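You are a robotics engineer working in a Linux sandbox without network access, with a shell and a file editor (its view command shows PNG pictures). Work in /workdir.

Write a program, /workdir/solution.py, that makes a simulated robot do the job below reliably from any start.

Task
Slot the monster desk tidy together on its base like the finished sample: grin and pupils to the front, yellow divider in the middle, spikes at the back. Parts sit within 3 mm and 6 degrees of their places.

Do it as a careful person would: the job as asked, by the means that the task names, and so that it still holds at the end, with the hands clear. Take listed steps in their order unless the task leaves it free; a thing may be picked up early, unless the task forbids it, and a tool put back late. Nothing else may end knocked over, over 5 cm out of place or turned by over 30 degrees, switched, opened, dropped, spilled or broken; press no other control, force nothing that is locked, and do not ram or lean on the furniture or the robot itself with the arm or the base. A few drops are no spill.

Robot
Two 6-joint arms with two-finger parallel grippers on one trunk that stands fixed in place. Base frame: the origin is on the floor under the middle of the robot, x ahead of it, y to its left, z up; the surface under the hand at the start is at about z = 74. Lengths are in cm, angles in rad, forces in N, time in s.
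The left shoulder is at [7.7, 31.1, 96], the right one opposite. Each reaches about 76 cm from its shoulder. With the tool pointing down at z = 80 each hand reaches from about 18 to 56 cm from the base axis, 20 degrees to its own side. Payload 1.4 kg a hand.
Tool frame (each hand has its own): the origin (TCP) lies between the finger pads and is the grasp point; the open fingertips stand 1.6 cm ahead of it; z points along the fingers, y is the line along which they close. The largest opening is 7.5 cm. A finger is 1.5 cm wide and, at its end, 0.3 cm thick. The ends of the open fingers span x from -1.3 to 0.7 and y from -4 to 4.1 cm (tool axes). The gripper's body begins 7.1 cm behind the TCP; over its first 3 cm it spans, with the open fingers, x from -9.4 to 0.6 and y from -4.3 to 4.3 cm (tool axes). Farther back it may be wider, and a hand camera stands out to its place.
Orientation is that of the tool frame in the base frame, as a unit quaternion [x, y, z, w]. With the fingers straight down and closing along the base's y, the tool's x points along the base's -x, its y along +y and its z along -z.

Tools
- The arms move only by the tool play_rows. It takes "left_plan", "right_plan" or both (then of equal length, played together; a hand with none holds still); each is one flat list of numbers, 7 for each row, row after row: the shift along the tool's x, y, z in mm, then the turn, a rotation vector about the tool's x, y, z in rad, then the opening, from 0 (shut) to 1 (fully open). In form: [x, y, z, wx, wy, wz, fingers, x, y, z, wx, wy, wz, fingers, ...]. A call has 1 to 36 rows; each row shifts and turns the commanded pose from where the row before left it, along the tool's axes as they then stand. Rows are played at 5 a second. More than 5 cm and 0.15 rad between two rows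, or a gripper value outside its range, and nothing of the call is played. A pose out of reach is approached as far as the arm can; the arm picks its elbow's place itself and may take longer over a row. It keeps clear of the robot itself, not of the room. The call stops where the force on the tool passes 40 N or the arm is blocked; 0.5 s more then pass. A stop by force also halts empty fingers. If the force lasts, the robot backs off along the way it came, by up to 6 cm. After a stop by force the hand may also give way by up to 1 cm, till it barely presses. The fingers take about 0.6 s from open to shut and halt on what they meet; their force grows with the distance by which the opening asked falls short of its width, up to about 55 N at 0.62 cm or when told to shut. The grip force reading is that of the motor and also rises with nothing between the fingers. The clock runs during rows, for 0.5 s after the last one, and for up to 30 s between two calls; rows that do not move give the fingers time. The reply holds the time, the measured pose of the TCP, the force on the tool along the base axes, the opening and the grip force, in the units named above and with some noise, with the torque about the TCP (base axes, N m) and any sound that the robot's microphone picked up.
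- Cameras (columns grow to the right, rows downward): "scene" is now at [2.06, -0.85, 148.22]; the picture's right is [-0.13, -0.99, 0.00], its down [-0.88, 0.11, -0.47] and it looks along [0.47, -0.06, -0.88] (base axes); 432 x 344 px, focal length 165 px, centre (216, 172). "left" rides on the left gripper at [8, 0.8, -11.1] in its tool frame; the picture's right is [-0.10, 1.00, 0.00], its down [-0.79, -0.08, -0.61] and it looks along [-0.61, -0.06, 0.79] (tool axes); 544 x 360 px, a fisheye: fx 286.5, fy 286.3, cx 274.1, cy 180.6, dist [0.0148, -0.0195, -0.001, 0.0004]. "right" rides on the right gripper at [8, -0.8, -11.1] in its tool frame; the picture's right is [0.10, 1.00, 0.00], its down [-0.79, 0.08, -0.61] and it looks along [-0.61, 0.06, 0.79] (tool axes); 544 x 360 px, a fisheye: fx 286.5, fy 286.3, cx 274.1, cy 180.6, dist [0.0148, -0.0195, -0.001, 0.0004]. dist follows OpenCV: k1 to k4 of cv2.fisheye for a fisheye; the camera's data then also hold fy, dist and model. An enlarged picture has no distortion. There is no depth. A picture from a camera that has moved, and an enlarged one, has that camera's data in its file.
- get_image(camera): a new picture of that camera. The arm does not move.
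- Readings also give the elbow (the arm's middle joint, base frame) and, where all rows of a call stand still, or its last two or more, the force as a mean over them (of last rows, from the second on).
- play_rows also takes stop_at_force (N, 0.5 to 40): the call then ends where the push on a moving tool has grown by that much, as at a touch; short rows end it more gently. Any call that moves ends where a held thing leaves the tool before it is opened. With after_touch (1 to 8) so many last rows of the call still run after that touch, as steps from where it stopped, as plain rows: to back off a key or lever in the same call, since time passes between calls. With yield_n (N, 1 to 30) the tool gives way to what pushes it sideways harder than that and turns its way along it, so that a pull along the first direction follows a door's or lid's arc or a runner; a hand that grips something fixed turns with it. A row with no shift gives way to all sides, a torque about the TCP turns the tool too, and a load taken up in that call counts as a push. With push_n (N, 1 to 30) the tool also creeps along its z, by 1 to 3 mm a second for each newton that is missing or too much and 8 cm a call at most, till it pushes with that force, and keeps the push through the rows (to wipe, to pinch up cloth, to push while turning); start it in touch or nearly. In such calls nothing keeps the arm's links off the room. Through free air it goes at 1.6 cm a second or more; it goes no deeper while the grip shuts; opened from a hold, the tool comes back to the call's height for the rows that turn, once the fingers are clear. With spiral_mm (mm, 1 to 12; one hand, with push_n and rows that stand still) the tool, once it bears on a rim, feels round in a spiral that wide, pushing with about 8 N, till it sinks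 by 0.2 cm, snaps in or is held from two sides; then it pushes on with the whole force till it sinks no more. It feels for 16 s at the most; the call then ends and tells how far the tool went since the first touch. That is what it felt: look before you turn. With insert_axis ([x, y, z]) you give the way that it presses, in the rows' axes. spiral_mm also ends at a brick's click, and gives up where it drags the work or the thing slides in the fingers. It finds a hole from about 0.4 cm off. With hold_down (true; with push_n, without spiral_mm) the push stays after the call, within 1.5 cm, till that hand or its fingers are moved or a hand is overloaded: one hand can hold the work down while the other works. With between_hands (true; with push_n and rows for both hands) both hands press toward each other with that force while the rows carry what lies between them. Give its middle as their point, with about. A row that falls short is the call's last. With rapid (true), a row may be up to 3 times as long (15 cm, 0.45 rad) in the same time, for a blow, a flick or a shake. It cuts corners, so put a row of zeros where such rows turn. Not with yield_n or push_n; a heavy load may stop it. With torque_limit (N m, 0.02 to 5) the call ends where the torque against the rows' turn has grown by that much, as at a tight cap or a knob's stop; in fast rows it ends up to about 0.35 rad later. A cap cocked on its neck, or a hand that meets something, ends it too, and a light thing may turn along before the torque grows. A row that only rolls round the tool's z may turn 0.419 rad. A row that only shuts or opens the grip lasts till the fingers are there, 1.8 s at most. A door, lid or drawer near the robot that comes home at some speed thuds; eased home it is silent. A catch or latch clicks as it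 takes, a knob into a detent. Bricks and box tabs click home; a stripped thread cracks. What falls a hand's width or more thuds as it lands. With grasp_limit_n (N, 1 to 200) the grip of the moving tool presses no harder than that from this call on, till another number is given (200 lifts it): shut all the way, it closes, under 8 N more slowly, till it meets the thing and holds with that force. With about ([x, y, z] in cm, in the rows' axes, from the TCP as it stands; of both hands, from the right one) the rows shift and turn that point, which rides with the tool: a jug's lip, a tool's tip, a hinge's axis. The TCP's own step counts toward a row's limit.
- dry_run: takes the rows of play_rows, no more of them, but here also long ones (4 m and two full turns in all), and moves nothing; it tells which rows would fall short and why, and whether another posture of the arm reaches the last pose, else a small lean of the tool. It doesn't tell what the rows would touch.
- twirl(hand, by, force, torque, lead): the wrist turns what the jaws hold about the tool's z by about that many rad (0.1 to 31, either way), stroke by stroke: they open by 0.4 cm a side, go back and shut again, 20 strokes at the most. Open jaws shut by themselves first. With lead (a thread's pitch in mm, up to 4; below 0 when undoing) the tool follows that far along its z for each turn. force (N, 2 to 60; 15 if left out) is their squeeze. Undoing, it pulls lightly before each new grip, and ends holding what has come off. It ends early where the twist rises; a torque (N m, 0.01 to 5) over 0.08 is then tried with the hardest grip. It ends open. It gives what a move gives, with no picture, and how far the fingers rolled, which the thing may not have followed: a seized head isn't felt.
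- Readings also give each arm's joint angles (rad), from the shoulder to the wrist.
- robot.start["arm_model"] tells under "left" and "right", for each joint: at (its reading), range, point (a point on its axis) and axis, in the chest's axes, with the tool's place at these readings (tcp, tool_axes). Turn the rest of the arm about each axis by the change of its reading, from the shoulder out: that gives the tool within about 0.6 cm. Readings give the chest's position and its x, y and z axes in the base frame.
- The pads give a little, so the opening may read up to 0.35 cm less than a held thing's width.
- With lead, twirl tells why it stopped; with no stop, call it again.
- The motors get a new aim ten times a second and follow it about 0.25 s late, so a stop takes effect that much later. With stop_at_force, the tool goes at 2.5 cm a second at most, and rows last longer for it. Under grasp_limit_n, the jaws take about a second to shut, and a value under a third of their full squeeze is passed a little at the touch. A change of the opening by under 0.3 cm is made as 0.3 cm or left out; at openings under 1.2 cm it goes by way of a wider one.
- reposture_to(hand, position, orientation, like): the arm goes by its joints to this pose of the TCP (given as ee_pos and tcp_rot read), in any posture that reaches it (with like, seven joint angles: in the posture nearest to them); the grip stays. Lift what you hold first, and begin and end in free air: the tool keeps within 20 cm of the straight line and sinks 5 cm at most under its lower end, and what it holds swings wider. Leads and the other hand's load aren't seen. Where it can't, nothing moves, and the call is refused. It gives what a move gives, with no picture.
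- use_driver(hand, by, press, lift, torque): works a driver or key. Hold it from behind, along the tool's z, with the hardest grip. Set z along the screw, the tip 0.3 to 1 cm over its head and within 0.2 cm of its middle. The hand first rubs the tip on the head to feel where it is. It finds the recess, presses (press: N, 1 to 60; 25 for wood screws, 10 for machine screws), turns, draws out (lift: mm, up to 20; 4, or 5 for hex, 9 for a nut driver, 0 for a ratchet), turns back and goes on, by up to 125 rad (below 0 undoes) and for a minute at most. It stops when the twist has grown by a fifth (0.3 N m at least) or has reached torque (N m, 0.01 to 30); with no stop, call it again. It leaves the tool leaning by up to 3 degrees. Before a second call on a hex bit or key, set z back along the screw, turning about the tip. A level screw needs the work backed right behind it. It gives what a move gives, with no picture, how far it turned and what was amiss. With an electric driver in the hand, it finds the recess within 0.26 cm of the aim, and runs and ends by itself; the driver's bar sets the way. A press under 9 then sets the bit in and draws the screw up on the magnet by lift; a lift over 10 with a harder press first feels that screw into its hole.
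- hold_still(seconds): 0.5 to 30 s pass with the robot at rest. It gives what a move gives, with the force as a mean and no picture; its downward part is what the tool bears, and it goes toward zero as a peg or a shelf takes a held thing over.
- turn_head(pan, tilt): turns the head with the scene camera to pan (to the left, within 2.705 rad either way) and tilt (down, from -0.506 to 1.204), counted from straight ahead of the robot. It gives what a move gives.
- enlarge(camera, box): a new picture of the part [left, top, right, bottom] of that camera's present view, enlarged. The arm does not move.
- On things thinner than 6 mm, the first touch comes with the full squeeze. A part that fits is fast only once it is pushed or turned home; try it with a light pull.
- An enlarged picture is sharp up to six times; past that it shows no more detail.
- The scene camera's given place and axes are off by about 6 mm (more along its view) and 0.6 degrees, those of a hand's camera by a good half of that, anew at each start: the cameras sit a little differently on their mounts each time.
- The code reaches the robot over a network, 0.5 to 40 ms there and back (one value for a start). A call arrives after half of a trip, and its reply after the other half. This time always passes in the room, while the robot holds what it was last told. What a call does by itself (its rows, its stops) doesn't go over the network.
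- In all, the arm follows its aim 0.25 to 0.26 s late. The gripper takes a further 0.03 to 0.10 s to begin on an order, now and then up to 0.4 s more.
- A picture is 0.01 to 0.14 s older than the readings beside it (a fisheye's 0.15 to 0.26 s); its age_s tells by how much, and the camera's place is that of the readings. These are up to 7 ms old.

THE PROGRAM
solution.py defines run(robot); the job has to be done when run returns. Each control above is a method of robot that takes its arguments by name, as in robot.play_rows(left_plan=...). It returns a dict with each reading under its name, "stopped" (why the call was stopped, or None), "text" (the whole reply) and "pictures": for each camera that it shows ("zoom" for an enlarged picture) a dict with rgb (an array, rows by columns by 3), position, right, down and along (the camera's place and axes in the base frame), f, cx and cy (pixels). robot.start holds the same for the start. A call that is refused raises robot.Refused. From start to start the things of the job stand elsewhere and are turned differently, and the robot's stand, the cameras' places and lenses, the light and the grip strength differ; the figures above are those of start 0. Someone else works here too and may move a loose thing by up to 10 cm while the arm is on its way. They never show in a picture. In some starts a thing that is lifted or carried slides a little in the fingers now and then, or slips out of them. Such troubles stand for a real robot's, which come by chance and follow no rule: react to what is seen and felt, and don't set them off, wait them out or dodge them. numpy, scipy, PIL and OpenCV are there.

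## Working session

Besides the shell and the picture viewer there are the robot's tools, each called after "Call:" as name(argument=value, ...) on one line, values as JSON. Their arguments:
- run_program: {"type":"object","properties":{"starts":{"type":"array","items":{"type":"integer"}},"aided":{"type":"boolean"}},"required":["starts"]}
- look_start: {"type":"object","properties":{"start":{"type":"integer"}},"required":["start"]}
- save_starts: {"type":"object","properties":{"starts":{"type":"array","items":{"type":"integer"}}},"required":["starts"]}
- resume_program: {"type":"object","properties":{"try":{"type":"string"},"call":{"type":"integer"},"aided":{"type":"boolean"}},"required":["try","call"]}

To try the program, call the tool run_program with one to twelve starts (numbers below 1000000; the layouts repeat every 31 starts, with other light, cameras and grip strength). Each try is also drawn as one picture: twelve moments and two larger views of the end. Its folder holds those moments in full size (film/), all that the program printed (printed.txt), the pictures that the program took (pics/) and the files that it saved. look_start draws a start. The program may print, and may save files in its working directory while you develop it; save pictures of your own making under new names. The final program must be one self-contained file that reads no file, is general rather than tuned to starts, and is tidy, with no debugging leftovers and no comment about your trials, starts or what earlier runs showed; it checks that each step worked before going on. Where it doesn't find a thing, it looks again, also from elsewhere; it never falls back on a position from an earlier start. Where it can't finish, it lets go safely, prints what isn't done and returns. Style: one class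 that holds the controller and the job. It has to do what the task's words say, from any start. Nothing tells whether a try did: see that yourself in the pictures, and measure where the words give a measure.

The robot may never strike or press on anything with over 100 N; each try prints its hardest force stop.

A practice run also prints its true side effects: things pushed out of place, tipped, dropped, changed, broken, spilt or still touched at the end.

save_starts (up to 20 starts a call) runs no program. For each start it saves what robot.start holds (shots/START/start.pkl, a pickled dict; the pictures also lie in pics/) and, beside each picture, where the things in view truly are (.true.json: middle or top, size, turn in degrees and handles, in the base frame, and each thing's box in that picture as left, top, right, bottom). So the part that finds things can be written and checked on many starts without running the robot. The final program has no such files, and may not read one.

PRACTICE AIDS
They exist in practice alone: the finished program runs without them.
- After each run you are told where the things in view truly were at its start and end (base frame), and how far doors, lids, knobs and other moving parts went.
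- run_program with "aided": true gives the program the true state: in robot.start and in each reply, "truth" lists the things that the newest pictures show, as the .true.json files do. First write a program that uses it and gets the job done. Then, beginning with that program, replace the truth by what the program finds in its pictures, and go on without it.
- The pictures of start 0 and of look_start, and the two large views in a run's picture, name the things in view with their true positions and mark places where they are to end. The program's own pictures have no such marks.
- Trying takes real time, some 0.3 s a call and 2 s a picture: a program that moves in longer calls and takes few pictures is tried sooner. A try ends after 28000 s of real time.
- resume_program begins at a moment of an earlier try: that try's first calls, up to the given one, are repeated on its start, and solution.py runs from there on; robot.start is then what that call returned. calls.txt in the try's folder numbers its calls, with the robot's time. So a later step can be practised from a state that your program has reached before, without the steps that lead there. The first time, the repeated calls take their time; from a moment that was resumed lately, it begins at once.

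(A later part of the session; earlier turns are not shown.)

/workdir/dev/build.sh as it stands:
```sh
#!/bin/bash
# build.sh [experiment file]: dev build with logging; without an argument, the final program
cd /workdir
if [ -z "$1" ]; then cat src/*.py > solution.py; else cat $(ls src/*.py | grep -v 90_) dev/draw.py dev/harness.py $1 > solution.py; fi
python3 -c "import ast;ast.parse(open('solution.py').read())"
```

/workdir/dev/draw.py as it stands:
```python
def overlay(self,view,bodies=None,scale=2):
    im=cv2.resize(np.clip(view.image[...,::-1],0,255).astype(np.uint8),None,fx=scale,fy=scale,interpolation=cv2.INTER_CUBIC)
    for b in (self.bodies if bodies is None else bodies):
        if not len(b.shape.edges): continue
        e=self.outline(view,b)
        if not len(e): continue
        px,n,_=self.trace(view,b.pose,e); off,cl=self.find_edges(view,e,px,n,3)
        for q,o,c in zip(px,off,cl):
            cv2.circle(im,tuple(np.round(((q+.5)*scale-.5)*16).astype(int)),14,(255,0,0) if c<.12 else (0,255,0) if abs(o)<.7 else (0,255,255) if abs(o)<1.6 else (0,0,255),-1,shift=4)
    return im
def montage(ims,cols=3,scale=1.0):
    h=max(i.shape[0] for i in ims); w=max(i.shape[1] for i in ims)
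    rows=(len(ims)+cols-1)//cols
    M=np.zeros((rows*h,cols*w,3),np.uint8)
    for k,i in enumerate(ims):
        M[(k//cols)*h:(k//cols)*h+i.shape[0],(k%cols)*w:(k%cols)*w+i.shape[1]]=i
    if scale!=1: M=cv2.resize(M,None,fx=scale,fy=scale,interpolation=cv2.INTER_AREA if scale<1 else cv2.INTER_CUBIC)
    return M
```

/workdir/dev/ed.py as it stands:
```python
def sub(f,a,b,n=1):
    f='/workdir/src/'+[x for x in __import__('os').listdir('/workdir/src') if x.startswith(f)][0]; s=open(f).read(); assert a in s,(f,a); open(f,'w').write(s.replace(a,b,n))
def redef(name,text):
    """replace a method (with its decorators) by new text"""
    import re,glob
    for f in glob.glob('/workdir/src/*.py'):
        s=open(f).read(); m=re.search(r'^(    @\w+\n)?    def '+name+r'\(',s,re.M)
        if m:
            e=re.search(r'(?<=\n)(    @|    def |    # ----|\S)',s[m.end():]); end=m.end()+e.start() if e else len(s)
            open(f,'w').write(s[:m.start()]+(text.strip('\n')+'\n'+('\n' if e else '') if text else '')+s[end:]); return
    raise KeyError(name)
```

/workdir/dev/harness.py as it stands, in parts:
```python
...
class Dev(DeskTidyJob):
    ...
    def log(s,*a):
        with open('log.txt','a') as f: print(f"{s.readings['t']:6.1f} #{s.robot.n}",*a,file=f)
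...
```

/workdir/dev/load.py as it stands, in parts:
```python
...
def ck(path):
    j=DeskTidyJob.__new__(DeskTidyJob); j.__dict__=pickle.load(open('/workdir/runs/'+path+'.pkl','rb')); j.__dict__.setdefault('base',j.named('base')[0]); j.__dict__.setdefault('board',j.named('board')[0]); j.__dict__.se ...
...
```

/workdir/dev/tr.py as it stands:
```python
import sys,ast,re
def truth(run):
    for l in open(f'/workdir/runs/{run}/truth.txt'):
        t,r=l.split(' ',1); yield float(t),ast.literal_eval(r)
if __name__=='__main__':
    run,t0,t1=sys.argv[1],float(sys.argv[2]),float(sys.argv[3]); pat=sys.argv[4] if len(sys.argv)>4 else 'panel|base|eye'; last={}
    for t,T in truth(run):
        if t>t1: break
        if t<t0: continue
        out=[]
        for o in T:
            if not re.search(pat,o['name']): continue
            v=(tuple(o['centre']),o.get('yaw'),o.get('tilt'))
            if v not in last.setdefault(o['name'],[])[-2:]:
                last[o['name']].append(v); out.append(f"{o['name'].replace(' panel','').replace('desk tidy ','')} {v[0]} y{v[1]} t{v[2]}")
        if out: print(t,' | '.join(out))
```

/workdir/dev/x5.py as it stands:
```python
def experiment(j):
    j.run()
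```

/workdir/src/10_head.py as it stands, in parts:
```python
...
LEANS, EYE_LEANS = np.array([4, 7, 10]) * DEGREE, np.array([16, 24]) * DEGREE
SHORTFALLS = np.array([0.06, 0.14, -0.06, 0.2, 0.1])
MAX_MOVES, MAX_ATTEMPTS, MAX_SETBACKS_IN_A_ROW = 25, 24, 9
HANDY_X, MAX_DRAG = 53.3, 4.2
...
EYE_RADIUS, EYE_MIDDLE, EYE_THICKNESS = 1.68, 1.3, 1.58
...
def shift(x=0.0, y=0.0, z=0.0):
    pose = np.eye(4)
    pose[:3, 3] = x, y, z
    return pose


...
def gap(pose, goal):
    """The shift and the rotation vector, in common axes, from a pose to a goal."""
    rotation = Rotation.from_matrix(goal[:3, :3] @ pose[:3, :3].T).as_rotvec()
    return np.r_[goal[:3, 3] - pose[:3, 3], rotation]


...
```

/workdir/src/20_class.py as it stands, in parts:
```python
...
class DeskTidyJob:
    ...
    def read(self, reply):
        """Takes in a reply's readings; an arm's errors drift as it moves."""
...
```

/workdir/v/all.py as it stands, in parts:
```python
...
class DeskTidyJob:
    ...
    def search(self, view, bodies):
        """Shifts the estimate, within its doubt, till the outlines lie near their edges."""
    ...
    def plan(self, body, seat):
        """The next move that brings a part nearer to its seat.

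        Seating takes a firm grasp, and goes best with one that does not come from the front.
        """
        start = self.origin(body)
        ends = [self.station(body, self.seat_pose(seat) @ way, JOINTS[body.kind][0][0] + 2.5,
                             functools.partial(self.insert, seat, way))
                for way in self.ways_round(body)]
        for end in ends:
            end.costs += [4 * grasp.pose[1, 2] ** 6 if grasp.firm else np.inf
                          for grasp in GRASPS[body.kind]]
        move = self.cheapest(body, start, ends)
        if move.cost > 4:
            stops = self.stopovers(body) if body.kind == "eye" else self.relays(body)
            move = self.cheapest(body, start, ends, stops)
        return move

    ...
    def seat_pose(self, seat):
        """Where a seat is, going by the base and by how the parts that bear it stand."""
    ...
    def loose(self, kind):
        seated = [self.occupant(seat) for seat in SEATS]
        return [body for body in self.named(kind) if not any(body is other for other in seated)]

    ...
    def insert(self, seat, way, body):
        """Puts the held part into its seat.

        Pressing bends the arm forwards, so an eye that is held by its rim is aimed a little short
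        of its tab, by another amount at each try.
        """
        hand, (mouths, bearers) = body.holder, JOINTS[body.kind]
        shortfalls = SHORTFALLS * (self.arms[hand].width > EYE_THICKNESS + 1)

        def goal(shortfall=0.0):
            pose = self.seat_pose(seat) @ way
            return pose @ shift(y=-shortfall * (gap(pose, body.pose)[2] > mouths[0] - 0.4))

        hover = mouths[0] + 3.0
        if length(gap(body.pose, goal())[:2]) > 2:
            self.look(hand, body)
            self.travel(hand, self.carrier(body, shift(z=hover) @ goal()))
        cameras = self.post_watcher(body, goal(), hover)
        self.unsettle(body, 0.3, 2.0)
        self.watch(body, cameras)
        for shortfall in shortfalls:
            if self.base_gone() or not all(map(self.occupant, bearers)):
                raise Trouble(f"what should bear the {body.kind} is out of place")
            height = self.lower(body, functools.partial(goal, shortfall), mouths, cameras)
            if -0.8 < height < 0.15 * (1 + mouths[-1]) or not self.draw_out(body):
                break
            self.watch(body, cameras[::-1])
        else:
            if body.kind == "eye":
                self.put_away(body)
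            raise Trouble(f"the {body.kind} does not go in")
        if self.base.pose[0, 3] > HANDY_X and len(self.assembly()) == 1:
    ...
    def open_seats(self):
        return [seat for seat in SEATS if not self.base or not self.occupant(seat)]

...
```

Call:
run_program(starts=[4406,4409,4414,4419,4420,4437,4445,4451], aided=true)

```text
start 4406: the program ran to its end; ended at 1019 s after 622 calls; force stops 0; side effects: none; picture: runs/056_start4406/film.png
truly, at the start (base frame, cm): side panel middle [44.5, 29.5, 79.2], turned -90.0 degrees; side panel middle [44.5, 44.0, 79.2], turned -90.0 degrees; spiked panel middle [57.0, 45.0, 80.9], turned -90.0 degrees; divider panel middle [60.5, 29.5, 78.9], turned -90.0 degrees; face panel middle [46.0, -5.5, 79.5], turned -90.0 degrees; wooden eye middle [38.5, -35.7, 75.5], turned 82.0 degrees; wooden eye middle [50.9, -5.1, 76.4], turned -131.0 degrees; red jumper middle [53.3, -54.9, 76.7], its own corners (two of the hem, then the upper outer ends) [[54.2, -45.6, 74.5], [58.6, -66.1, 74.2], [52.2, -57.0, 74.1], [51.1, -55.7, 74.1]], the middle of its top edge [60.5, -57.3, 74.2], 15% lying open; finished desk tidy middle [58.3, -20.5, 81.6], turned -90.0 degrees
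truly, at the end (base frame, cm): side panel middle [50.6, 17.0, 79.9], turned 180.0 degrees; side panel middle [50.6, 7.0, 79.9], turned 180.0 degrees; spiked panel middle [54.6, 12.0, 82.3], turned 90.0 degrees; divider panel middle [50.6, 12.0, 80.3], turned 90.0 degrees; face panel middle [46.5, 12.0, 80.9], turned -90.0 degrees; wooden eye middle [46.6, 9.3, 85.8], turned -90.0 degrees; wooden eye middle [46.6, 14.5, 85.8], turned -90.0 degrees; red jumper middle [53.3, -54.9, 76.7], its own corners (two of the hem, then the upper outer ends) [[54.2, -45.6, 74.5], [58.6, -66.1, 74.2], [52.2, -57.0, 74.1], [51.1, -55.7, 74.1]], the middle of its top edge [60.5, -57.3, 74.2], 15% lying open
Setback: the eye slipped out of the right hand.
The desk tidy is complete.

start 4409: the program ran to its end; ended at 791 s after 477 calls; force stops 0; side effects: none; picture: runs/056_start4409/film.png
truly, at the start (base frame, cm): side panel middle [34.5, 29.5, 79.2], turned -90.0 degrees; side panel middle [34.5, 44.0, 79.2], turned -90.0 degrees; spiked panel middle [47.0, 45.0, 80.9], turned -90.0 degrees; divider panel middle [50.5, 29.5, 78.9], turned -90.0 degrees; face panel middle [36.0, -5.5, 79.5], turned -90.0 degrees; wooden eye middle [26.1, 5.9, 76.4], turned -109.0 degrees; wooden eye middle [22.7, -30.4, 74.8], turned -30.0 degrees; desk tidy base middle [40.5, 12.0, 75.6], turned -90.0 degrees; desk tidy project board middle [39.5, 12.0, 75.4], turned -90.0 degrees; finished desk tidy middle [48.3, -20.5, 81.6], turned -90.0 degrees
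truly, at the end (base frame, cm): side panel middle [40.5, 7.0, 79.9], turned 0.0 degrees; side panel middle [40.5, 17.0, 79.9], turned -180.0 degrees; spiked panel middle [44.5, 12.0, 82.3], turned -90.0 degrees; divider panel middle [40.5, 12.0, 80.3], turned -90.0 degrees; face panel middle [36.5, 12.0, 80.9], turned -90.0 degrees; wooden eye middle [36.5, 14.6, 85.8], turned -90.0 degrees; wooden eye middle [36.5, 9.4, 85.8], turned -90.0 degrees; red jumper middle [43.3, -54.9, 76.7], its own corners (two of the hem, then the upper outer ends) [[44.2, -45.6, 74.5], [48.6, -66.1, 74.2], [42.2, -57.0, 74.1], [41.1, -55.7, 74.1]], the middle of its top edge [50.5, -57.3, 74.2], 15% lying open; desk tidy project board middle [39.5, 12.0, 75.4], turned -90.0 degrees; desk tidy base middle [40.5, 12.0, 75.6], turned -90.0 degrees; finished desk tidy middle [48.3, -20.5, 81.6], turned -90.0 degrees
The desk tidy is complete.

start 4414: the program ran to its end; ended at 730 s after 497 calls; force stops 0; side effects: none; picture: runs/056_start4414/film.png
truly, at the start (base frame, cm): side panel middle [39.5, 9.5, 79.2], turned -90.0 degrees; side panel middle [39.5, 24.0, 79.2], turned -90.0 degrees; spiked panel middle [52.0, 25.0, 80.9], turned -90.0 degrees; divider panel middle [55.5, 9.5, 78.9], turned -90.0 degrees; face panel middle [41.0, -25.5, 79.5], turned -90.0 degrees; wooden eye middle [29.0, -40.1, 76.4], turned -5.0 degrees; wooden eye middle [25.0, -20.6, 74.8], turned 75.0 degrees; desk tidy base middle [45.5, -8.0, 75.6], turned -90.0 degrees; desk tidy project board middle [44.5, -8.0, 75.4], turned -90.0 degrees; finished desk tidy middle [53.3, -40.5, 81.6], turned -90.0 degrees
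truly, at the end (base frame, cm): side panel middle [46.0, -12.9, 79.9], turned -180.0 degrees; side panel middle [45.9, -2.9, 79.9], turned 0.0 degrees; spiked panel middle [50.0, -7.9, 82.3], turned -90.0 degrees; divider panel middle [46.0, -7.9, 80.3], turned -90.0 degrees; face panel middle [41.9, -7.9, 80.9], turned -90.0 degrees; wooden eye middle [41.9, -5.3, 85.8], turned -90.0 degrees; wooden eye middle [42.0, -10.5, 85.8], turned -90.0 degrees; finished desk tidy middle [53.3, -40.5, 81.6], turned -90.0 degrees
The desk tidy is complete.

start 4419: the program ran to its end; ended at 823 s after 528 calls; force stops 0; side effects: none; picture: runs/056_start4419/film.png
truly, at the start (base frame, cm): side panel middle [44.5, 24.5, 79.2], turned -90.0 degrees; side panel middle [44.5, 39.0, 79.2], turned -90.0 degrees; spiked panel middle [57.0, 40.0, 80.9], turned -90.0 degrees; divider panel middle [60.5, 24.5, 78.9], turned -90.0 degrees; face panel middle [46.0, -10.5, 79.5], turned -90.0 degrees; wooden eye middle [57.7, -6.8, 76.4], turned -107.0 degrees; wooden eye middle [45.4, -36.4, 74.8], turned 39.0 degrees; desk tidy project board middle [49.5, 7.0, 75.4], turned -90.0 degrees; desk tidy base middle [50.5, 7.0, 75.6], turned -90.0 degrees; finished desk tidy middle [58.3, -25.5, 81.6], turned -90.0 degrees
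truly, at the end (base frame, cm): side panel middle [50.6, 2.0, 79.9], turned 0.0 degrees; side panel middle [50.6, 12.0, 79.9], turned -180.0 degrees; spiked panel middle [54.6, 7.0, 82.3], turned 90.0 degrees; divider panel middle [50.6, 7.0, 80.3], turned -90.0 degrees; face panel middle [46.5, 7.0, 80.9], turned -90.0 degrees; wooden eye middle [46.5, 9.6, 85.8], turned -90.0 degrees; wooden eye middle [46.6, 4.4, 85.8], turned -90.0 degrees; red jumper middle [53.3, -59.9, 76.7], its own corners (two of the hem, then the upper outer ends) [[54.2, -50.6, 74.5], [58.6, -71.1, 74.2], [52.3, -62.0, 74.1], [51.1, -60.7, 74.1]], the middle of its top edge [60.5, -62.3, 74.2], 15% lying open
Setback: the eye slipped out of the right hand.
The desk tidy is complete.

start 4420: the program ran to its end; ended at 918 s after 652 calls; force stops 0; side effects: none; picture: runs/056_start4420/film.png
truly, at the start (base frame, cm): side panel middle [39.5, 14.5, 79.2], turned -90.0 degrees; side panel middle [39.5, 29.0, 79.2], turned -90.0 degrees; spiked panel middle [52.0, 30.0, 80.9], turned -90.0 degrees; divider panel middle [55.5, 14.5, 78.9], turned -90.0 degrees; face panel middle [41.0, -20.5, 79.5], turned -90.0 degrees; wooden eye middle [25.6, -44.8, 74.8], turned 120.0 degrees; wooden eye middle [33.3, -13.3, 76.4], turned -123.0 degrees; desk tidy project board middle [44.5, -3.0, 75.4], turned -90.0 degrees; desk tidy base middle [45.5, -3.0, 75.6], turned -90.0 degrees; finished desk tidy middle [53.3, -35.5, 81.6], turned -90.0 degrees; red jumper middle [48.3, -69.9, 76.7], its own corners (two of the hem, then the upper outer ends) [[49.2, -60.6, 74.5], [53.5, -81.1, 74.2], [47.2, -72.0, 74.1], [46.0, -70.7, 74.1]], the middle of its top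 edge [55.5, -72.4, 74.2], 15% lying open
truly, at the end (base frame, cm): side panel middle [46.4, -7.7, 79.9], turned 1.0 degrees; side panel middle [46.3, 2.3, 79.9], turned -179.0 degrees; spiked panel middle [50.4, -2.7, 82.3], turned 91.0 degrees; divider panel middle [46.3, -2.7, 80.3], turned -89.0 degrees; face panel middle [42.3, -2.7, 80.9], turned -89.0 degrees; wooden eye middle [42.4, -5.3, 85.8], turned -89.0 degrees; wooden eye middle [42.4, -0.2, 85.8], turned -89.0 degrees; finished desk tidy middle [53.3, -35.5, 81.6], turned -90.0 degrees; red jumper middle [48.3, -69.9, 76.7], its own corners (two of the hem, then the upper outer ends) [[49.2, -60.6, 74.5], [53.5, -81.1, 74.2], [47.2, -72.0, 74.1], [46.0, -70.7, 74.1]], the middle of its top edge [55.5, -72.4, 74.2], 15% lying open
Setback: the eye does not go in.
The desk tidy is complete.

start 4437: the program ran to its end; ended at 1134 s after 667 calls; force stops 0; side effects: none; picture: runs/056_start4437/film.png
truly, at the start (base frame, cm): side panel middle [44.5, 29.5, 79.2], turned -90.0 degrees; side panel middle [44.5, 44.0, 79.2], turned -90.0 degrees; spiked panel middle [57.0, 45.0, 80.9], turned -90.0 degrees; divider panel middle [60.5, 29.5, 78.9], turned -90.0 degrees; face panel middle [46.0, -5.5, 79.5], turned -90.0 degrees; wooden eye middle [38.5, -35.7, 75.5], turned 82.0 degrees; wooden eye middle [50.9, -5.1, 76.4], turned -131.0 degrees; red jumper middle [53.3, -54.9, 76.7], its own corners (two of the hem, then the upper outer ends) [[54.2, -45.6, 74.5], [58.6, -66.1, 74.2], [52.2, -57.0, 74.1], [51.1, -55.7, 74.1]], the middle of its top edge [60.5, -57.3, 74.2], 15% lying open; finished desk tidy middle [58.3, -20.5, 81.6], turned -90.0 degrees
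truly, at the end (base frame, cm): side panel middle [50.7, 7.1, 79.9], turned 180.0 degrees; side panel middle [50.7, 17.1, 79.9], turned 180.0 degrees; spiked panel middle [54.8, 12.1, 82.3], turned 90.0 degrees; divider panel middle [50.7, 12.1, 80.3], turned 90.0 degrees; face panel middle [46.7, 12.2, 80.9], turned -90.0 degrees; wooden eye middle [46.7, 9.6, 85.8], turned -90.0 degrees; wooden eye middle [46.7, 14.7, 85.8], turned -90.0 degrees; red jumper middle [53.3, -54.9, 76.7], its own corners (two of the hem, then the upper outer ends) [[54.2, -45.6, 74.5], [58.6, -66.1, 74.2], [52.2, -57.0, 74.1], [51.1, -55.7, 74.1]], the middle of its top edge [60.5, -57.3, 74.2], 15% lying open
Setback: the divider slipped out of the left hand.
Setback: the hands cannot meet.
Setback: the divider slipped out of the left hand.
The desk tidy is complete.

start 4445: the program ran to its end; ended at 754 s after 481 calls; force stops 0; side effects: none; picture: runs/056_start4445/film.png
truly, at the start (base frame, cm): side panel middle [39.5, 9.5, 79.2], turned -90.0 degrees; side panel middle [39.5, 24.0, 79.2], turned -90.0 degrees; spiked panel middle [52.0, 25.0, 80.9], turned -90.0 degrees; divider panel middle [55.5, 9.5, 78.9], turned -90.0 degrees; face panel middle [41.0, -25.5, 79.5], turned -90.0 degrees; wooden eye middle [29.0, -40.1, 76.4], turned -5.0 degrees; wooden eye middle [25.0, -20.6, 74.8], turned 75.0 degrees; desk tidy base middle [45.5, -8.0, 75.6], turned -90.0 degrees; desk tidy project board middle [44.5, -8.0, 75.4], turned -90.0 degrees; finished desk tidy middle [53.3, -40.5, 81.6], turned -90.0 degrees
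truly, at the end (base frame, cm): side panel middle [45.7, -13.1, 79.9], turned 180.0 degrees; side panel middle [45.7, -3.1, 79.9], turned 0.0 degrees; spiked panel middle [49.7, -8.1, 82.3], turned -90.0 degrees; divider panel middle [45.7, -8.1, 80.3], turned -90.0 degrees; face panel middle [41.7, -8.1, 80.9], turned -90.0 degrees; wooden eye middle [41.7, -5.5, 85.8], turned -90.0 degrees; wooden eye middle [41.7, -10.7, 85.8], turned -90.0 degrees; finished desk tidy middle [53.3, -40.5, 81.6], turned -90.0 degrees
The desk tidy is complete.

start 4451: the program ran to its end; ended at 696 s after 457 calls; force stops 0; side effects: none; picture: runs/056_start4451/film.png
truly, at the start (base frame, cm): side panel middle [39.5, 14.5, 79.2], turned -90.0 degrees; side panel middle [39.5, 29.0, 79.2], turned -90.0 degrees; spiked panel middle [52.0, 30.0, 80.9], turned -90.0 degrees; divider panel middle [55.5, 14.5, 78.9], turned -90.0 degrees; face panel middle [41.0, -20.5, 79.5], turned -90.0 degrees; wooden eye middle [25.6, -44.8, 74.8], turned 120.0 degrees; wooden eye middle [33.3, -13.3, 76.4], turned -123.0 degrees; finished desk tidy middle [53.3, -35.5, 81.6], turned -90.0 degrees; red jumper middle [48.3, -69.9, 76.7], its own corners (two of the hem, then the upper outer ends) [[49.2, -60.6, 74.5], [53.6, -81.1, 74.2], [47.3, -72.0, 74.1], [46.1, -70.7, 74.1]], the middle of its top edge [55.5, -72.3, 74.2], 15% lying open
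truly, at the end (base frame, cm): side panel middle [45.8, -7.9, 79.9], turned 0.0 degrees; side panel middle [45.8, 2.1, 79.9], turned -180.0 degrees; spiked panel middle [49.8, -2.9, 82.3], turned 90.0 degrees; divider panel middle [45.8, -2.9, 80.3], turned -90.0 degrees; face panel middle [41.8, -2.9, 80.9], turned -90.0 degrees; wooden eye middle [41.8, -5.4, 85.8], turned -90.0 degrees; wooden eye middle [41.8, -0.3, 85.8], turned -90.0 degrees; finished desk tidy middle [53.3, -35.5, 81.6], turned -90.0 degrees; red jumper middle [48.3, -69.9, 76.7], its own corners (two of the hem, then the upper outer ends) [[49.2, -60.6, 74.5], [53.6, -81.1, 74.2], [47.3, -72.0, 74.1], [46.1, -70.7, 74.1]], the middle of its top edge [55.5, -72.3, 74.2], 15% lying open
The desk tidy is complete.
```

```bash
cd /workdir && cp -r src bak/src_056 && grep -c "" runs/056_*/log.txt && for r in runs/056_*; do echo "== $r"; grep -E "plan eye|LOWERED|TROUBLE|STOPPED" $r/log.txt | awk '/plan eye/{p=$0; e=1; next} {if(p){print p; p=""}; if(e||/TROUBLE|STOPPED/)print}' | grep -v "w 1.6" | cut -c1-140 | tail -12; done 2>&1 | head -110
```

```text
runs/056_start4406/log.txt:517
runs/056_start4409/log.txt:410
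runs/056_start4414/log.txt:435
runs/056_start4419/log.txt:442
runs/056_start4420/log.txt:562
runs/056_start4437/log.txt:538
runs/056_start4445/log.txt:413
runs/056_start4451/log.txt:398
== runs/056_start4406
 622.3 #406 LOWERED 0.3mm F [0.1, 0.1, 2.6] now [ 0.6  1.9  1.4  1.1  0.  -0.2]
 677.8 #435 LOWERED 2.7mm F [-0.6, -0.5, 0.5] now [ 0.9  1.9 -3.4 -0.4 -0.2 -0. ]
 686.3 #441 plan eye None [ 39.2 -21.3  77.9] 9.14 right [-0.    0.71  0.71  0.   -0.95  0.35] w 3.4 lean 0 set_down cpu 8.4
 729.6 #463 LOWERED -0.8mm F [-0.9, -0.1, 0.7] now [-0.4 -0.3  2.2  1.9 -0.5 -0.3]
 737.1 #469 plan eye None [ 39.  -21.9  75.8] 5.52 right [ 0.   -0.79 -0.61  0.    1.07  2.12] w 3.4 lean 0 set_down cpu 6.1
 782.9 #485 STOPPED stopped in row 5 (right hand): the held thing left the tool; the commanded pose is now the measured one t: 782.9
 784.2 #486 TROUBLE the eye slipped out of the right hand
 809.2 #507 plan eye None [38.3 12.5 75.9] 9.89 left [ 0.    0.79  0.61  0.   -1.07  0.48] w 3.4 lean 0 set_down cpu 7.8
 859.4 #532 LOWERED 1.4mm F [-1.1, 1.7, 0.5] now [-0.5 -1.8  3.3  0.6 -0.  -0. ]
 876.3 #539 plan eye None [ 39.  -21.9  75.7] 6.42 right [ 0.   -0.79 -0.61  0.    1.07  2.12] w 3.4 lean 0 set_down cpu 6.4
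 922.5 #564 LOWERED -3.6mm F [-0.5, -0.5, 0.6] now [ 5.1 -4.6 -1.9 -1.4 -1.3 -0.2]
 989.9 #611 LOWERED 0.6mm F [0.2, -0.1, 2.0] now [ 0.5  0.6  1.2  0.6  0.3 -0.1]
== runs/056_start4409
 567.0 #364 LOWERED 0.8mm F [-0.1, -0.2, 2.0] now [-1.  -0.2  1.4  0.2  0.3  0.1]
 571.7 #369 plan eye None [ 22.4 -29.   75.2] 10.81 right [-0.   -0.97  0.26  0.    1.3   0.95] w 3.4 lean 0 set_down cpu 16.1
 624.5 #392 LOWERED -3.5mm F [-0.8, 0.3, 4.9] now [ 1.8 -1.9  4.5 -2.3  0.6  0.3]
 632.0 #398 plan eye None [ 29.3 -19.4  75.8] 6.20 right [ 0.   -0.87 -0.5   0.    1.17  1.98] w 3.4 lean 0 set_down cpu 7.3
 686.5 #420 LOWERED -0.1mm F [-0.9, 0.5, -0.1] now [ 0.4 -6.7  1.4 -1.9  0.1  0.2]
 697.0 #426 plan eye None [27.5 -2.7 74.9] 0.58 left [ 0.   0.  -1.   0.   0.   2.1] w 3.4 lean 0 insert cpu 0.2
 762.8 #465 LOWERED 1.1mm F [-1.0, 1.4, 1.0] now [ 1.1 -0.4  2.   0.1 -0.3 -0.3]
== runs/056_start4414
 454.5 #315 plan eye None [ 29.3 -41.1  75. ] 0.38 right [ 0.   0.  -1.   0.   0.   2.1] w 3.4 lean 0 insert cpu 0.1
 534.0 #359 LOWERED 1.7mm F [-0.7, 0.1, 1.0] now [-1.4 -1.3  2.3  0.6  0.5  0.2]
 538.7 #364 plan eye None [ 26.7 -21.9  74.9] 7.77 right [ 0.    0.97  0.26  0.   -1.3   0.95] w 3.4 lean 0 set_down cpu 8.7
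 588.6 #387 LOWERED -2.4mm F [-1.6, 1.9, 2.5] now [-0.5  1.2  1.3  1.1  0.1  0.1]
 595.7 #393 plan eye None [ 34.6 -45.8  75.8] 3.07 right [-0.    0.79 -0.61  0.   -1.07  2.12] w 3.4 lean 0 insert cpu 0.1
 654.4 #430 LOWERED 9.9mm F [-2.7, -0.7, 3.2] now [-1.7  2.7 11.1  1.7  0.4  0.2]
 674.6 #456 LOWERED 9.7mm F [-1.2, -1.1, 2.3] now [-1.6  2.4 10.4  1.4  0.5 -0. ]
 697.5 #486 LOWERED 0.2mm F [-1.4, -0.8, 2.1] now [-0.2  1.6  0.9  0.9  0.5 -0.4]
== runs/056_start4419
 373.9 #247 LOWERED -0.4mm F [0.1, 1.0, 0.4] now [-0.4  0.4  0.6  0.  -0.  -0.1]
 401.6 #257 plan eye None [57.4 -6.2 75. ] 1.90 left [-0.    0.61 -0.79  0.   -0.49  1.93] w 3.4 lean 0 insert cpu 0.3
 478.9 #311 LOWERED 39.8mm F [-2.9, -2.5, 0.2] now [ 0.1  2.7 40.5  0.3  0.5 -0.4]
 508.5 #345 LOWERED 0.1mm F [-1.3, -0.6, -1.1] now [-0.3 -0.9  2.2  0.1  0.3  0.1]
 513.0 #350 plan eye None [57.4 -6.2 75. ] 1.93 left [-0.    0.61 -0.79  0.   -0.49  1.93] w 3.4 lean 0 insert cpu 0.3
 596.9 #397 LOWERED 0.3mm F [-1.4, -0.2, 2.8] now [ 0.5  2.4  1.6  0.9 -0.2 -0.1]
 601.3 #402 plan eye None [ 44.4 -34.8  74.9] 10.33 right [ 0.   -1.    0.    0.    1.35  1.3 ] w 3.4 lean 0 set_down cpu 10.4
 646.6 #421 STOPPED stopped in row 2 (right hand): the held thing left the tool; the commanded pose is now the measured one t: 646.6
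 648.0 #422 TROUBLE the eye slipped out of the right hand
 671.8 #443 plan eye None [39.6 -8.8 75.9] 7.22 right [-0.   -0.71 -0.71  0.    0.95  2.25] w 3.4 lean 0 set_down cpu 7.3
 717.7 #466 LOWERED 1.2mm F [0.8, 1.1, 2.0] now [ 0.4 -0.2  2.5 -1.6 -0.2  0.5]
 792.1 #517 LOWERED -0.0mm F [-0.7, -0.4, 3.5] now [ 0.2  1.4  0.9  0.5 -0.   0.2]
== runs/056_start4420
 525.9 #366 LOWERED 0.5mm F [-0.4, -1.2, 1.4] now [-1.5  0.8  0.8  0.4  0.2  0.2]
 530.3 #371 plan eye None [ 26.1 -44.4  74.9] 7.69 right [-0.    0.99  0.13  0.   -1.34  1.12] w 3.4 lean 0 set_down cpu 9.7
 582.7 #394 LOWERED -2.3mm F [0.4, -0.6, 1.9] now [ 0.2  1.1  1.2  0.5 -0.2 -0.1]
 590.0 #400 plan eye None [32.  -8.2 75.8] 3.04 right [-0.    0.79 -0.61  0.   -1.07  2.12] w 3.4 lean 0 insert cpu 0.1
 655.4 #443 LOWERED 10.0mm F [-3.1, -0.8, 0.9] now [-0.2  0.9 10.8  0.9 -0.  -0.1]
 674.8 #468 LOWERED 10.6mm F [-2.9, -2.3, 1.0] now [-0.9  1.5 10.7  0.8  0.3 -0.3]
 696.4 #494 LOWERED 10.3mm F [-1.7, 0.1, 2.6] now [-0.8  0.1 11.2  0.8  0.2 -0.4]
 715.8 #519 LOWERED 9.7mm F [-1.5, -1.1, 0.5] now [-1.6  2.6 12.4  1.7  0.6 -0.5]
 737.5 #546 LOWERED 9.8mm F [-1.9, -1.6, 2.2] now [-0.   1.1 11.1  1.7  0.5 -0.6]
 769.3 #563 LOWERED 0.9mm F [-0.3, -0.2, 0.0] now [ 0.9  5.1  2.1  1.5 -0.1  0.1]
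 792.4 #571 TROUBLE the eye does not go in
 882.4 #641 LOWERED 1.0mm F [0.5, -1.0, 1.4] now [-0.7  0.4  2.1  0.3 -0.4  0.3]
== runs/056_start4437
 612.4 #340 LOWERED 0.7mm F [-1.3, -0.2, -0.1] now [-0.  -0.2  2.  -0.2  0.   0.1]
 617.0 #345 plan eye None [51.1 -5.4 75. ] 0.95 left [ 0.    0.5  -0.87  0.   -0.67  2.47] w 3.4 lean 0 insert cpu 0.1
 717.3 #412 LOWERED 0.2mm F [-0.3, 0.6, -1.3] now [-1.6 -0.2  1.  -0.2  0.3 -0.1]
 744.3 #422 plan eye None [51.1 -5.4 75. ] 0.95 left [ 0.    0.5  -0.87  0.   -0.67  2.47] w 3.4 lean 0 insert cpu 0.1
 844.4 #494 LOWERED 0.3mm F [-0.6, -0.2, -0.1] now [-0.1  0.3  0.7  0.  -0.2 -0.2]
 848.8 #499 plan eye None [51.1 -5.4 75. ] 0.95 left [ 0.    0.5  -0.87  0.   -0.67  2.47] w 3.4 lean 0 insert cpu 0.1
 928.3 #542 LOWERED 0.1mm F [-4.2, 1.2, 1.2] now [-0.7  1.9  0.8  0.8  0.2 -0.1]
 981.5 #572 LOWERED 2.6mm F [-0.5, 0.7, 2.6] now [-1.2  0.4 -3.6 -0.  -0.4 -0.2]
 989.7 #578 plan eye None [ 39.6 -24.9  77.9] 9.31 right [ 0.    0.79  0.61  0.   -1.07  0.48] w 3.4 lean 0 set_down cpu 8.0
1030.6 #599 LOWERED 0.5mm F [1.7, -0.4, 1.4] now [ 0.2 -1.7  0.4  0.5  0.2 -0.1]
1036.9 #605 plan eye None [ 39.4 -25.1  75.8] 2.66 right [-0.    0.79 -0.61  0.   -1.07  2.12] w 3.4 lean 0 insert cpu 0.1
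1101.9 #655 LOWERED 0.5mm F [-1.3, -0.4, 1.3] now [-0.8 -0.3  1.3  0.9  0.2  0.5]
== runs/056_start4445
 449.4 #323 plan eye None [ 28.7 -40.2  75. ] 0.38 right [ 0.   0.  -1.   0.   0.   2.1] w 3.4 lean 0 insert cpu 0.1
 526.2 #363 LOWERED 1.0mm F [0.0, 0.4, 1.9] now [-1.4 -0.5  1.8  0.3  0.5  0.2]
 530.9 #368 plan eye None [ 26.1 -21.   74.9] 10.17 right [-0.   -0.97  0.26  0.    1.3   0.95] w 3.4 lean 0 set_down cpu 13.7
 585.1 #391 LOWERED -1.9mm F [0.0, -0.4, 1.0] now [ 0.3 -1.2  0.2 -0.7  0.1  0.1]
 591.6 #397 plan eye None [ 34.1 -44.9  75.8] 5.43 right [ 0.   -0.79 -0.61  0.    1.07  2.12] w 3.4 lean 0 set_down cpu 6.6
 645.5 #423 LOWERED -1.4mm F [-0.6, -0.6, 1.7] now [-3.  -8.4 -0.4 -2.5  0.9  0.6]
 721.6 #469 LOWERED 0.7mm F [0.2, -1.0, 1.7] now [-0.9  0.4  1.1  0.1  0.9  0. ]
== runs/056_start4451
 546.2 #375 LOWERED 0.1mm F [1.1, -0.4, 1.1] now [-1.5  0.5  0.9  0.2  0.1 -0.3]
 550.8 #380 plan eye None [ 27.  -44.   74.9] 7.62 right [-0.    0.99  0.13  0.   -1.34  1.12] w 3.4 lean 0 set_down cpu 8.3
 597.6 #402 LOWERED -1.1mm F [-0.1, -0.3, 2.8] now [-1.6  0.3  0.2  0.5  0.3  0.5]
 604.4 #408 plan eye None [ 34.8 -39.6  75.8] 3.01 right [-0.    0.79 -0.61  0.   -1.07  2.12] w 3.4 lean 0 insert cpu 0.1
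 665.6 #446 LOWERED 0.4mm F [-2.3, -1.1, 2.7] now [-0.4  0.1  1.3  0.9  0.2 -0.4]
```

```bash
cd /workdir && awk '{n=$2; sub("#","",n); if (n+0>=425 && n+0<=547) print}' runs/056_start4420/log.txt | grep -E " off |LOWERED" | awk '{ if (/LOWERED/) print; else { s=$0; gsub(/[][]/," ",s); split(s,a," "); if (a[6]+0<14.5) print } }' | cut -c1-110; python3 dev/tr.py 056_start4420 640 738 'eye' | grep -E "86\.[6-9]|87\.[01]" | sed 's/wooden eye//g' | cut -c1-120 | head -40
```

```text
 644.1 #432   off [ 0.4 -0.9 12.1 -0.  -0.2 -0.2] F [-0.5, -0.2, 0.3] w 3.31
 646.0 #434   off [-0.9 -0.6 10.5  0.1 -0.1  0.2] F [0.4, -0.4, 0.2] w 3.31
 647.5 #436   off [-0.6  0.1 10.1  0.3 -0.2  0.2] F [-1.8, -0.3, 1.4] w 3.31
 649.0 #438   off [-0.6  0.5 10.1  0.6  0.1  0. ] F [-1.5, -1.6, 5.0] w 3.31
 651.1 #440   off [-0.5  0.4 10.   0.6  0.  -0.2] F [-2.4, -1.4, 5.6] w 3.31
 653.1 #442   off [-0.5  0.5 10.   0.7  0.  -0.2] F [-2.6, -2.1, 6.5] w 3.31
 655.4 #443 LOWERED 10.0mm F [-3.1, -0.8, 0.9] now [-0.2  0.9 10.8  0.9 -0.  -0.1]
 665.1 #459   off [-0.3 -0.6 12.9  0.2 -0.3  0.1] F [-1.2, -0.4, 0.6] w 3.31
 667.0 #461   off [-1.6  1.  11.4  0.4  0.3  0.1] F [-0.4, -0.2, -0.9] w 3.31
 668.5 #463   off [-1.1  1.7 10.8  0.6  0.5 -0.1] F [-0.8, -0.1, 1.7] w 3.31
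 670.6 #465   off [-1.1  1.6 10.8  0.6  0.4 -0.2] F [-1.8, -1.3, 1.2] w 3.31
 672.6 #467   off [-1.   1.5 10.6  0.8  0.3 -0.3] F [-1.1, -1.2, 3.5] w 3.31
 674.8 #468 LOWERED 10.6mm F [-2.9, -2.3, 1.0] now [-0.9  1.5 10.7  0.8  0.3 -0.3]
 684.4 #483   off [ 0.1 -0.6 13.3 -0.3 -0.1  0.3] F [0.5, -0.1, -0.4] w 3.31
 686.4 #485   off [-0.3 -0.4 10.8 -0.2 -0.1 -0.1] F [-1.7, -1.4, 1.3] w 3.31
 687.9 #487   off [-0.5  0.2 11.   0.7  0.1 -0.1] F [-2.4, -1.1, 3.8] w 3.31
 690.0 #489   off [-0.6  0.1 10.8  0.9  0.2 -0.1] F [-3.0, -0.3, 4.0] w 3.31
 692.1 #491   off [-0.6  0.  10.7  0.8  0.2 -0.2] F [-2.8, -2.2, 4.7] w 3.31
 694.1 #493   off [-0.9 -0.1 10.3  0.7  0.3 -0.3] F [-4.8, -2.3, 6.3] w 3.31
 696.4 #494 LOWERED 10.3mm F [-1.7, 0.1, 2.6] now [-0.8  0.1 11.2  0.8  0.2 -0.4]
 707.8 #512   off [-0.8 -1.3 10.8 -0.  -0.3  0.2] F [-0.1, 0.3, -0.5] w 3.31
 709.4 #514   off [-0.4  1.   9.9  0.1  0.1  0. ] F [-1.1, -0.8, -0.2] w 3.31
 711.2 #516   off [-0.5  1.6  9.9  0.9  0.3 -0.4] F [-2.2, -1.9, 5.3] w 3.31
 713.4 #518   off [-0.4  1.7  9.7  1.7  0.6 -0.5] F [-4.3, -2.1, 7.7] w 3.31
 715.8 #519 LOWERED 9.7mm F [-1.5, -1.1, 0.5] now [-1.6  2.6 12.4  1.7  0.6 -0.5]
 725.9 #535   off [ 0.6  0.7 12.6 -0.5 -0.2 -0.1] F [0.2, -0.3, 1.2] w 3.31
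 727.8 #537   off [-0.   0.4 10.4  0.3  0.3 -0.2] F [-0.4, 0.8, 1.3] w 3.31
 729.3 #539   off [-0.2  0.7 10.3  0.4  0.1 -0.2] F [-0.9, -0.6, 1.8] w 3.31
 730.9 #541   off [-0.4  0.8 10.1  0.8  0.   0.1] F [-2.4, -0.4, 4.0] w 3.31
 732.9 #543   off [-0.5  0.4  9.8  1.  -0.   0. ] F [-2.9, 0.0, 5.1] w 3.31
 735.1 #545   off [-0.3  0.7  9.8  1.6  0.5 -0.3] F [-3.9, -1.3, 6.8] w 3.31
 737.5 #546 LOWERED 9.8mm F [-1.9, -1.6, 2.2] now [-0.   1.1 11.1  1.7  0.5 -0.6]
644.1  (41.5, -5.6, 87.0) y-91.0 t2 |  (41.6, -0.3, 85.8) y-90.0 t0
646.0  (41.5, -5.5, 86.8) y-90.0 t2
647.5  (41.6, -5.5, 86.8) y-90.0 t3 |  (41.6, -0.3, 85.8) y-90.0 t0
649.0  (41.7, -5.5, 86.8) y-90.0 t3 |  (41.7, -0.3, 85.8) y-90.0 t1
651.1  (41.7, -5.5, 86.8) y-91.0 t3
653.1  (41.7, -5.5, 86.8) y-90.0 t3 |  (41.7, -0.3, 85.8) y-90.0 t1
665.1  (41.5, -5.5, 87.1) y-90.0 t3 |  (41.6, -0.3, 85.8) y-90.0 t0
667.0  (41.7, -5.4, 86.9) y-90.0 t3 |  (41.7, -0.3, 85.8) y-90.0 t0
668.5  (41.7, -5.4, 86.9) y-90.0 t3
674.8  (41.7, -5.5, 86.8) y-90.0 t3 |  (41.7, -0.3, 85.8) y-90.0 t1
684.4  (41.7, -5.5, 87.1) y-90.0 t3
686.4  (41.8, -5.5, 86.9) y-90.0 t3 |  (41.7, -0.3, 85.8) y-90.0 t1
687.9  (41.9, -5.5, 86.9) y-90.0 t4 |  (41.8, -0.3, 85.8) y-90.0 t1
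692.1  (41.9, -5.4, 86.9) y-90.0 t4 |  (41.9, -0.3, 85.8) y-90.0 t1
694.1  (42.0, -5.4, 86.9) y-90.0 t3
707.8  (41.6, -5.4, 86.9) y-89.0 t2 |  (41.8, -0.3, 85.8) y-90.0 t1
709.4  (41.8, -5.5, 86.8) y-90.0 t2 |  (41.9, -0.3, 85.8) y-90.0 t1
711.2  (42.1, -5.4, 86.8) y-90.0 t3 |  (42.1, -0.2, 85.8) y-90.0 t1
713.4  (42.2, -5.3, 86.8) y-90.0 t3 |  (42.2, -0.2, 85.8) y-90.0 t1
715.8  (42.3, -5.2, 87.0) y-90.0 t3
725.9  (42.2, -5.4, 87.1) y-90.0 t3
727.8  (42.2, -5.4, 86.9) y-90.0 t3 |  (42.2, -0.2, 85.8) y-89.0 t1
729.3  (42.2, -5.4, 86.8) y-90.0 t3
730.9  (42.3, -5.3, 86.8) y-89.0 t4 |  (42.3, -0.2, 85.8) y-89.0 t1
735.1  (42.4, -5.3, 86.8) y-89.0 t4 |  (42.4, -0.1, 85.8) y-89.0 t1
737.5  (42.4, -5.3, 86.8) y-90.0 t4
```

```bash
cd /workdir && cat > v/su.py <<'E'
import glob,re,collections,numpy as np
R=collections.defaultdict(list)
for f in sorted(glob.glob('runs/0[345]*_*/log.txt')):
    run=int(f.split('/')[1][:3])
    if run<40: continue
    L=open(f).read().split('\n'); cur=None; plans=[]; last=''
    for l in L:
        m=re.search(r'plan (\w+) \w+ \[(.*?)\] ([\d.]+) (\w+) \[(.*?)\] w ([\d.]+) lean (-?\d+) (\w+)',l)
        if m:
            if last!='plan': plans=[]
            plans.append(m); last='plan'; cur=None; continue
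        if 'TAKEN' in l and plans:
            last=''; m=min(plans,key=lambda m:float(m[3])); plans=[]
            if m[1]=='eye' and m[8]=='set_down':
                v=np.array(m[5].split(),float); cur=(m[6],round(np.degrees(np.arccos(np.clip(-v[2],-1,1)))/15)*15); low=False
        elif cur and 'LOWERED' in l: low=True
        elif cur and 'TROUBLE' in l: R[cur].append('T:'+l.split('TROUBLE')[1][5:16]+f[5:19]); cur=None
        elif cur and low and 'EXAMINED' in l:
            t=re.search(r'z \[(.*?)\]',l); R[cur].append(int(np.degrees(np.arccos(np.clip(float(t[1].split()[2]),-1,1)))) if t else l[-20:]); cur=None
        if ' look ' in l: last=''
for k in sorted(R): print(k,R[k])
E
python3 v/su.py; python3 v/st.py
```

```text
('1.6', 0) [0, 0, 0, 0, 0, 0, 0]
('1.6', 15) [0, 'T:eye slipped041_start152/l', 0, 0, 0, 0, 0]
('1.6', 30) [0, 0, 'T:divider sli046_start2004/', 0]
('1.6', 45) ['T:right hand 046_start2004/']
('1.6', 165) [180, 180, 180]
('3.4', 45) [0, 0, 0, 0, 0, 0, 0, 0, 0, 0, 0, 0, 'T:eye slipped056_start4406/', 0, 0, 0]
('3.4', 60) [0, 0]
('3.4', 90) [91, 89, 90, 88, 91, 93, 89, 86, 91, 88, 87, 91, 89, 89, 'T:eye slipped056_start4419/', 90, 92]
('3.4', 105) [91, 89, 91, 89, 90, 88, 90, 91, 89]
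('3.4', 135) [91, 87, 88, 86, 86, 91, 91, 85]
('1.6', 'new', 0) Counter({1: 2})
('1.6', 'new', 15) Counter({1: 5})
('1.6', 'new', 30) Counter({1: 6})
('1.6', 'old', 0) Counter({1: 10})
('1.6', 'old', 15) Counter({1: 41})
('1.6', 'old', 30) Counter({1: 43})
('1.6', 'old', 45) Counter({1: 18})
('3.4', 'new', 0) [1, 1, 1, 1, 1]
('3.4', 'new', 30) [1, 1, 1, 1, 1, 1, 1]
('3.4', 'new', 45) [1, 1, 1, 1, 5, 3, 3, 1, 1, 5, 1, 1]
('3.4', 'new', 60) [1]
('3.4', 'new', 75) [1]
('3.4', 'old', 0) [1, 1, 1, 1, 1, 1, 1]
('3.4', 'old', 15) [1, 1, 1, 1, 1, 1, 1]
('3.4', 'old', 30) [2, 1, 1, 1, 1, 4, 1, 1, 1]
('3.4', 'old', 45) [1, 1, 1, 1, 1, 1, 1, 1, 1]
('3.4', 'old', 75) [2, 2, 1, 1, 1, 2, 1, 2, 1, 3, 2]
```

```bash
cd /workdir && cat > v/e.py <<'E'
exec(open('/workdir/dev/ed.py').read())
sub('10','SHORTFALLS = np.array([0.06, 0.14, -0.06, 0.2, 0.1])\n','''# Where an eye that is held by its rim is aimed at each try: to the side and back from its tab.
RIM_AIMS = np.array([(0, -0.06), (0.1, -0.13), (-0.1, -0.13), (0, 0.03), (0, -0.2)])
''')
sub('70','''        Pressing bends the arm forwards, so an eye that is held by its rim is aimed a little short
        of its tab, by another amount at each try.
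''','''        An eye that is held by its rim may sit askew, so each try aims at another point till it
        has entered; mostly a little short, since pressing bends the arm forwards.
''')
sub('70','''        shortfalls = SHORTFALLS * (self.arms[hand].width > EYE_THICKNESS + 1)

        def goal(shortfall=0.0):
            pose = self.seat_pose(seat) @ way
            return pose @ shift(y=-shortfall * (gap(pose, body.pose)[2] > mouths[0] - 0.4))
''','''
        def goal(aim=np.zeros(2)):
            pose = self.seat_pose(seat) @ way
            return pose @ shift(*aim * (gap(pose, body.pose)[2] > mouths[0] - 0.4))
''')
sub('70','for shortfall in shortfalls:','for aim in RIM_AIMS * (self.arms[hand].width > EYE_THICKNESS + 1):')
sub('70','functools.partial(goal, shortfall)','functools.partial(goal, aim)')
sub('60','4 * grasp.pose[1, 2] ** 6','14 * grasp.pose[1, 2] ** 4')
E
python3 v/e.py; cat > v/a4.py <<'E'
import sys
sys.path.insert(0,'/workdir/dev')
from load import *
for c in ('054_start4344/ck427','056_start4420/ck400','056_start4414/ck393','056_start4451/ck408','056_start4437/ck605','056_start4437/ck499','056_start4419/ck350'):
    j=ck(c); j.setbacks=0
    for e in j.loose('eye'):
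        m=j.plan(e,j.open_seats()[-1]); print(c,round(m.cost,1),m.hand,m.grasp.pose[:3,2],m.action.func.__name__)
E
python3 v/a4.py; grep -h -B1 -A3 "cannot meet" runs/056_start4437/log.txt | cut -c1-200
```

```text
054_start4344/ck427 6.2 right [ 0.    0.87 -0.5 ] set_down
056_start4420/ck400 5.3 right [-0.    0.79 -0.61] set_down
056_start4414/ck393 5.3 right [-0.    0.79 -0.61] set_down
056_start4451/ck408 5.2 right [-0.    0.79 -0.61] set_down
056_start4437/ck605 4.9 right [-0.    0.79 -0.61] set_down
056_start4437/ck499 15.6 right [-0.26  0.    0.97] set_down
056_start4437/ck499 0.9 right [-0.61  0.   -0.79] insert
056_start4419/ck350 10.4 right [ 0. -1.  0.] set_down
056_start4419/ck350 3.6 right [-0.    0.61 -0.79] insert
 292.8 #193     look 68 left cam 0.0mm 0.00d div*:216/0.96 d[-0.1 -0.4 -1.4 -0.7  0.2 -0.1] 
 292.8 #193 TROUBLE the hands cannot meet
 305.0 #203     look 69 None cam 0.1mm 0.00d sam:1089/0.86 sid:160/0.88 sid:137/1.00 spi:242/0.99 fac:333/0.91 bas:406/0.92 eye:93/0.91 eye:35/1.00 div:64/0.89  
 305.0 #203 ADVANCE divider
 305.0 #203 plan divider left [20.7 43.8 97.4] 11.46 left [ 0.   -0.87 -0.5   5.97  1.49  2.7 ] w 1.3 lean 0 hand_over cpu 2.6
```

```bash
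cd /workdir && dev/build.sh dev/x5.py && python3 -c "
for l in (15,22,16,17,7,12,18,27): print(4464+l,(4464+l)%31,end='; ')"
```

```text
4479 15; 4486 22; 4480 16; 4481 17; 4471 7; 4476 12; 4482 18; 4491 27; 
```

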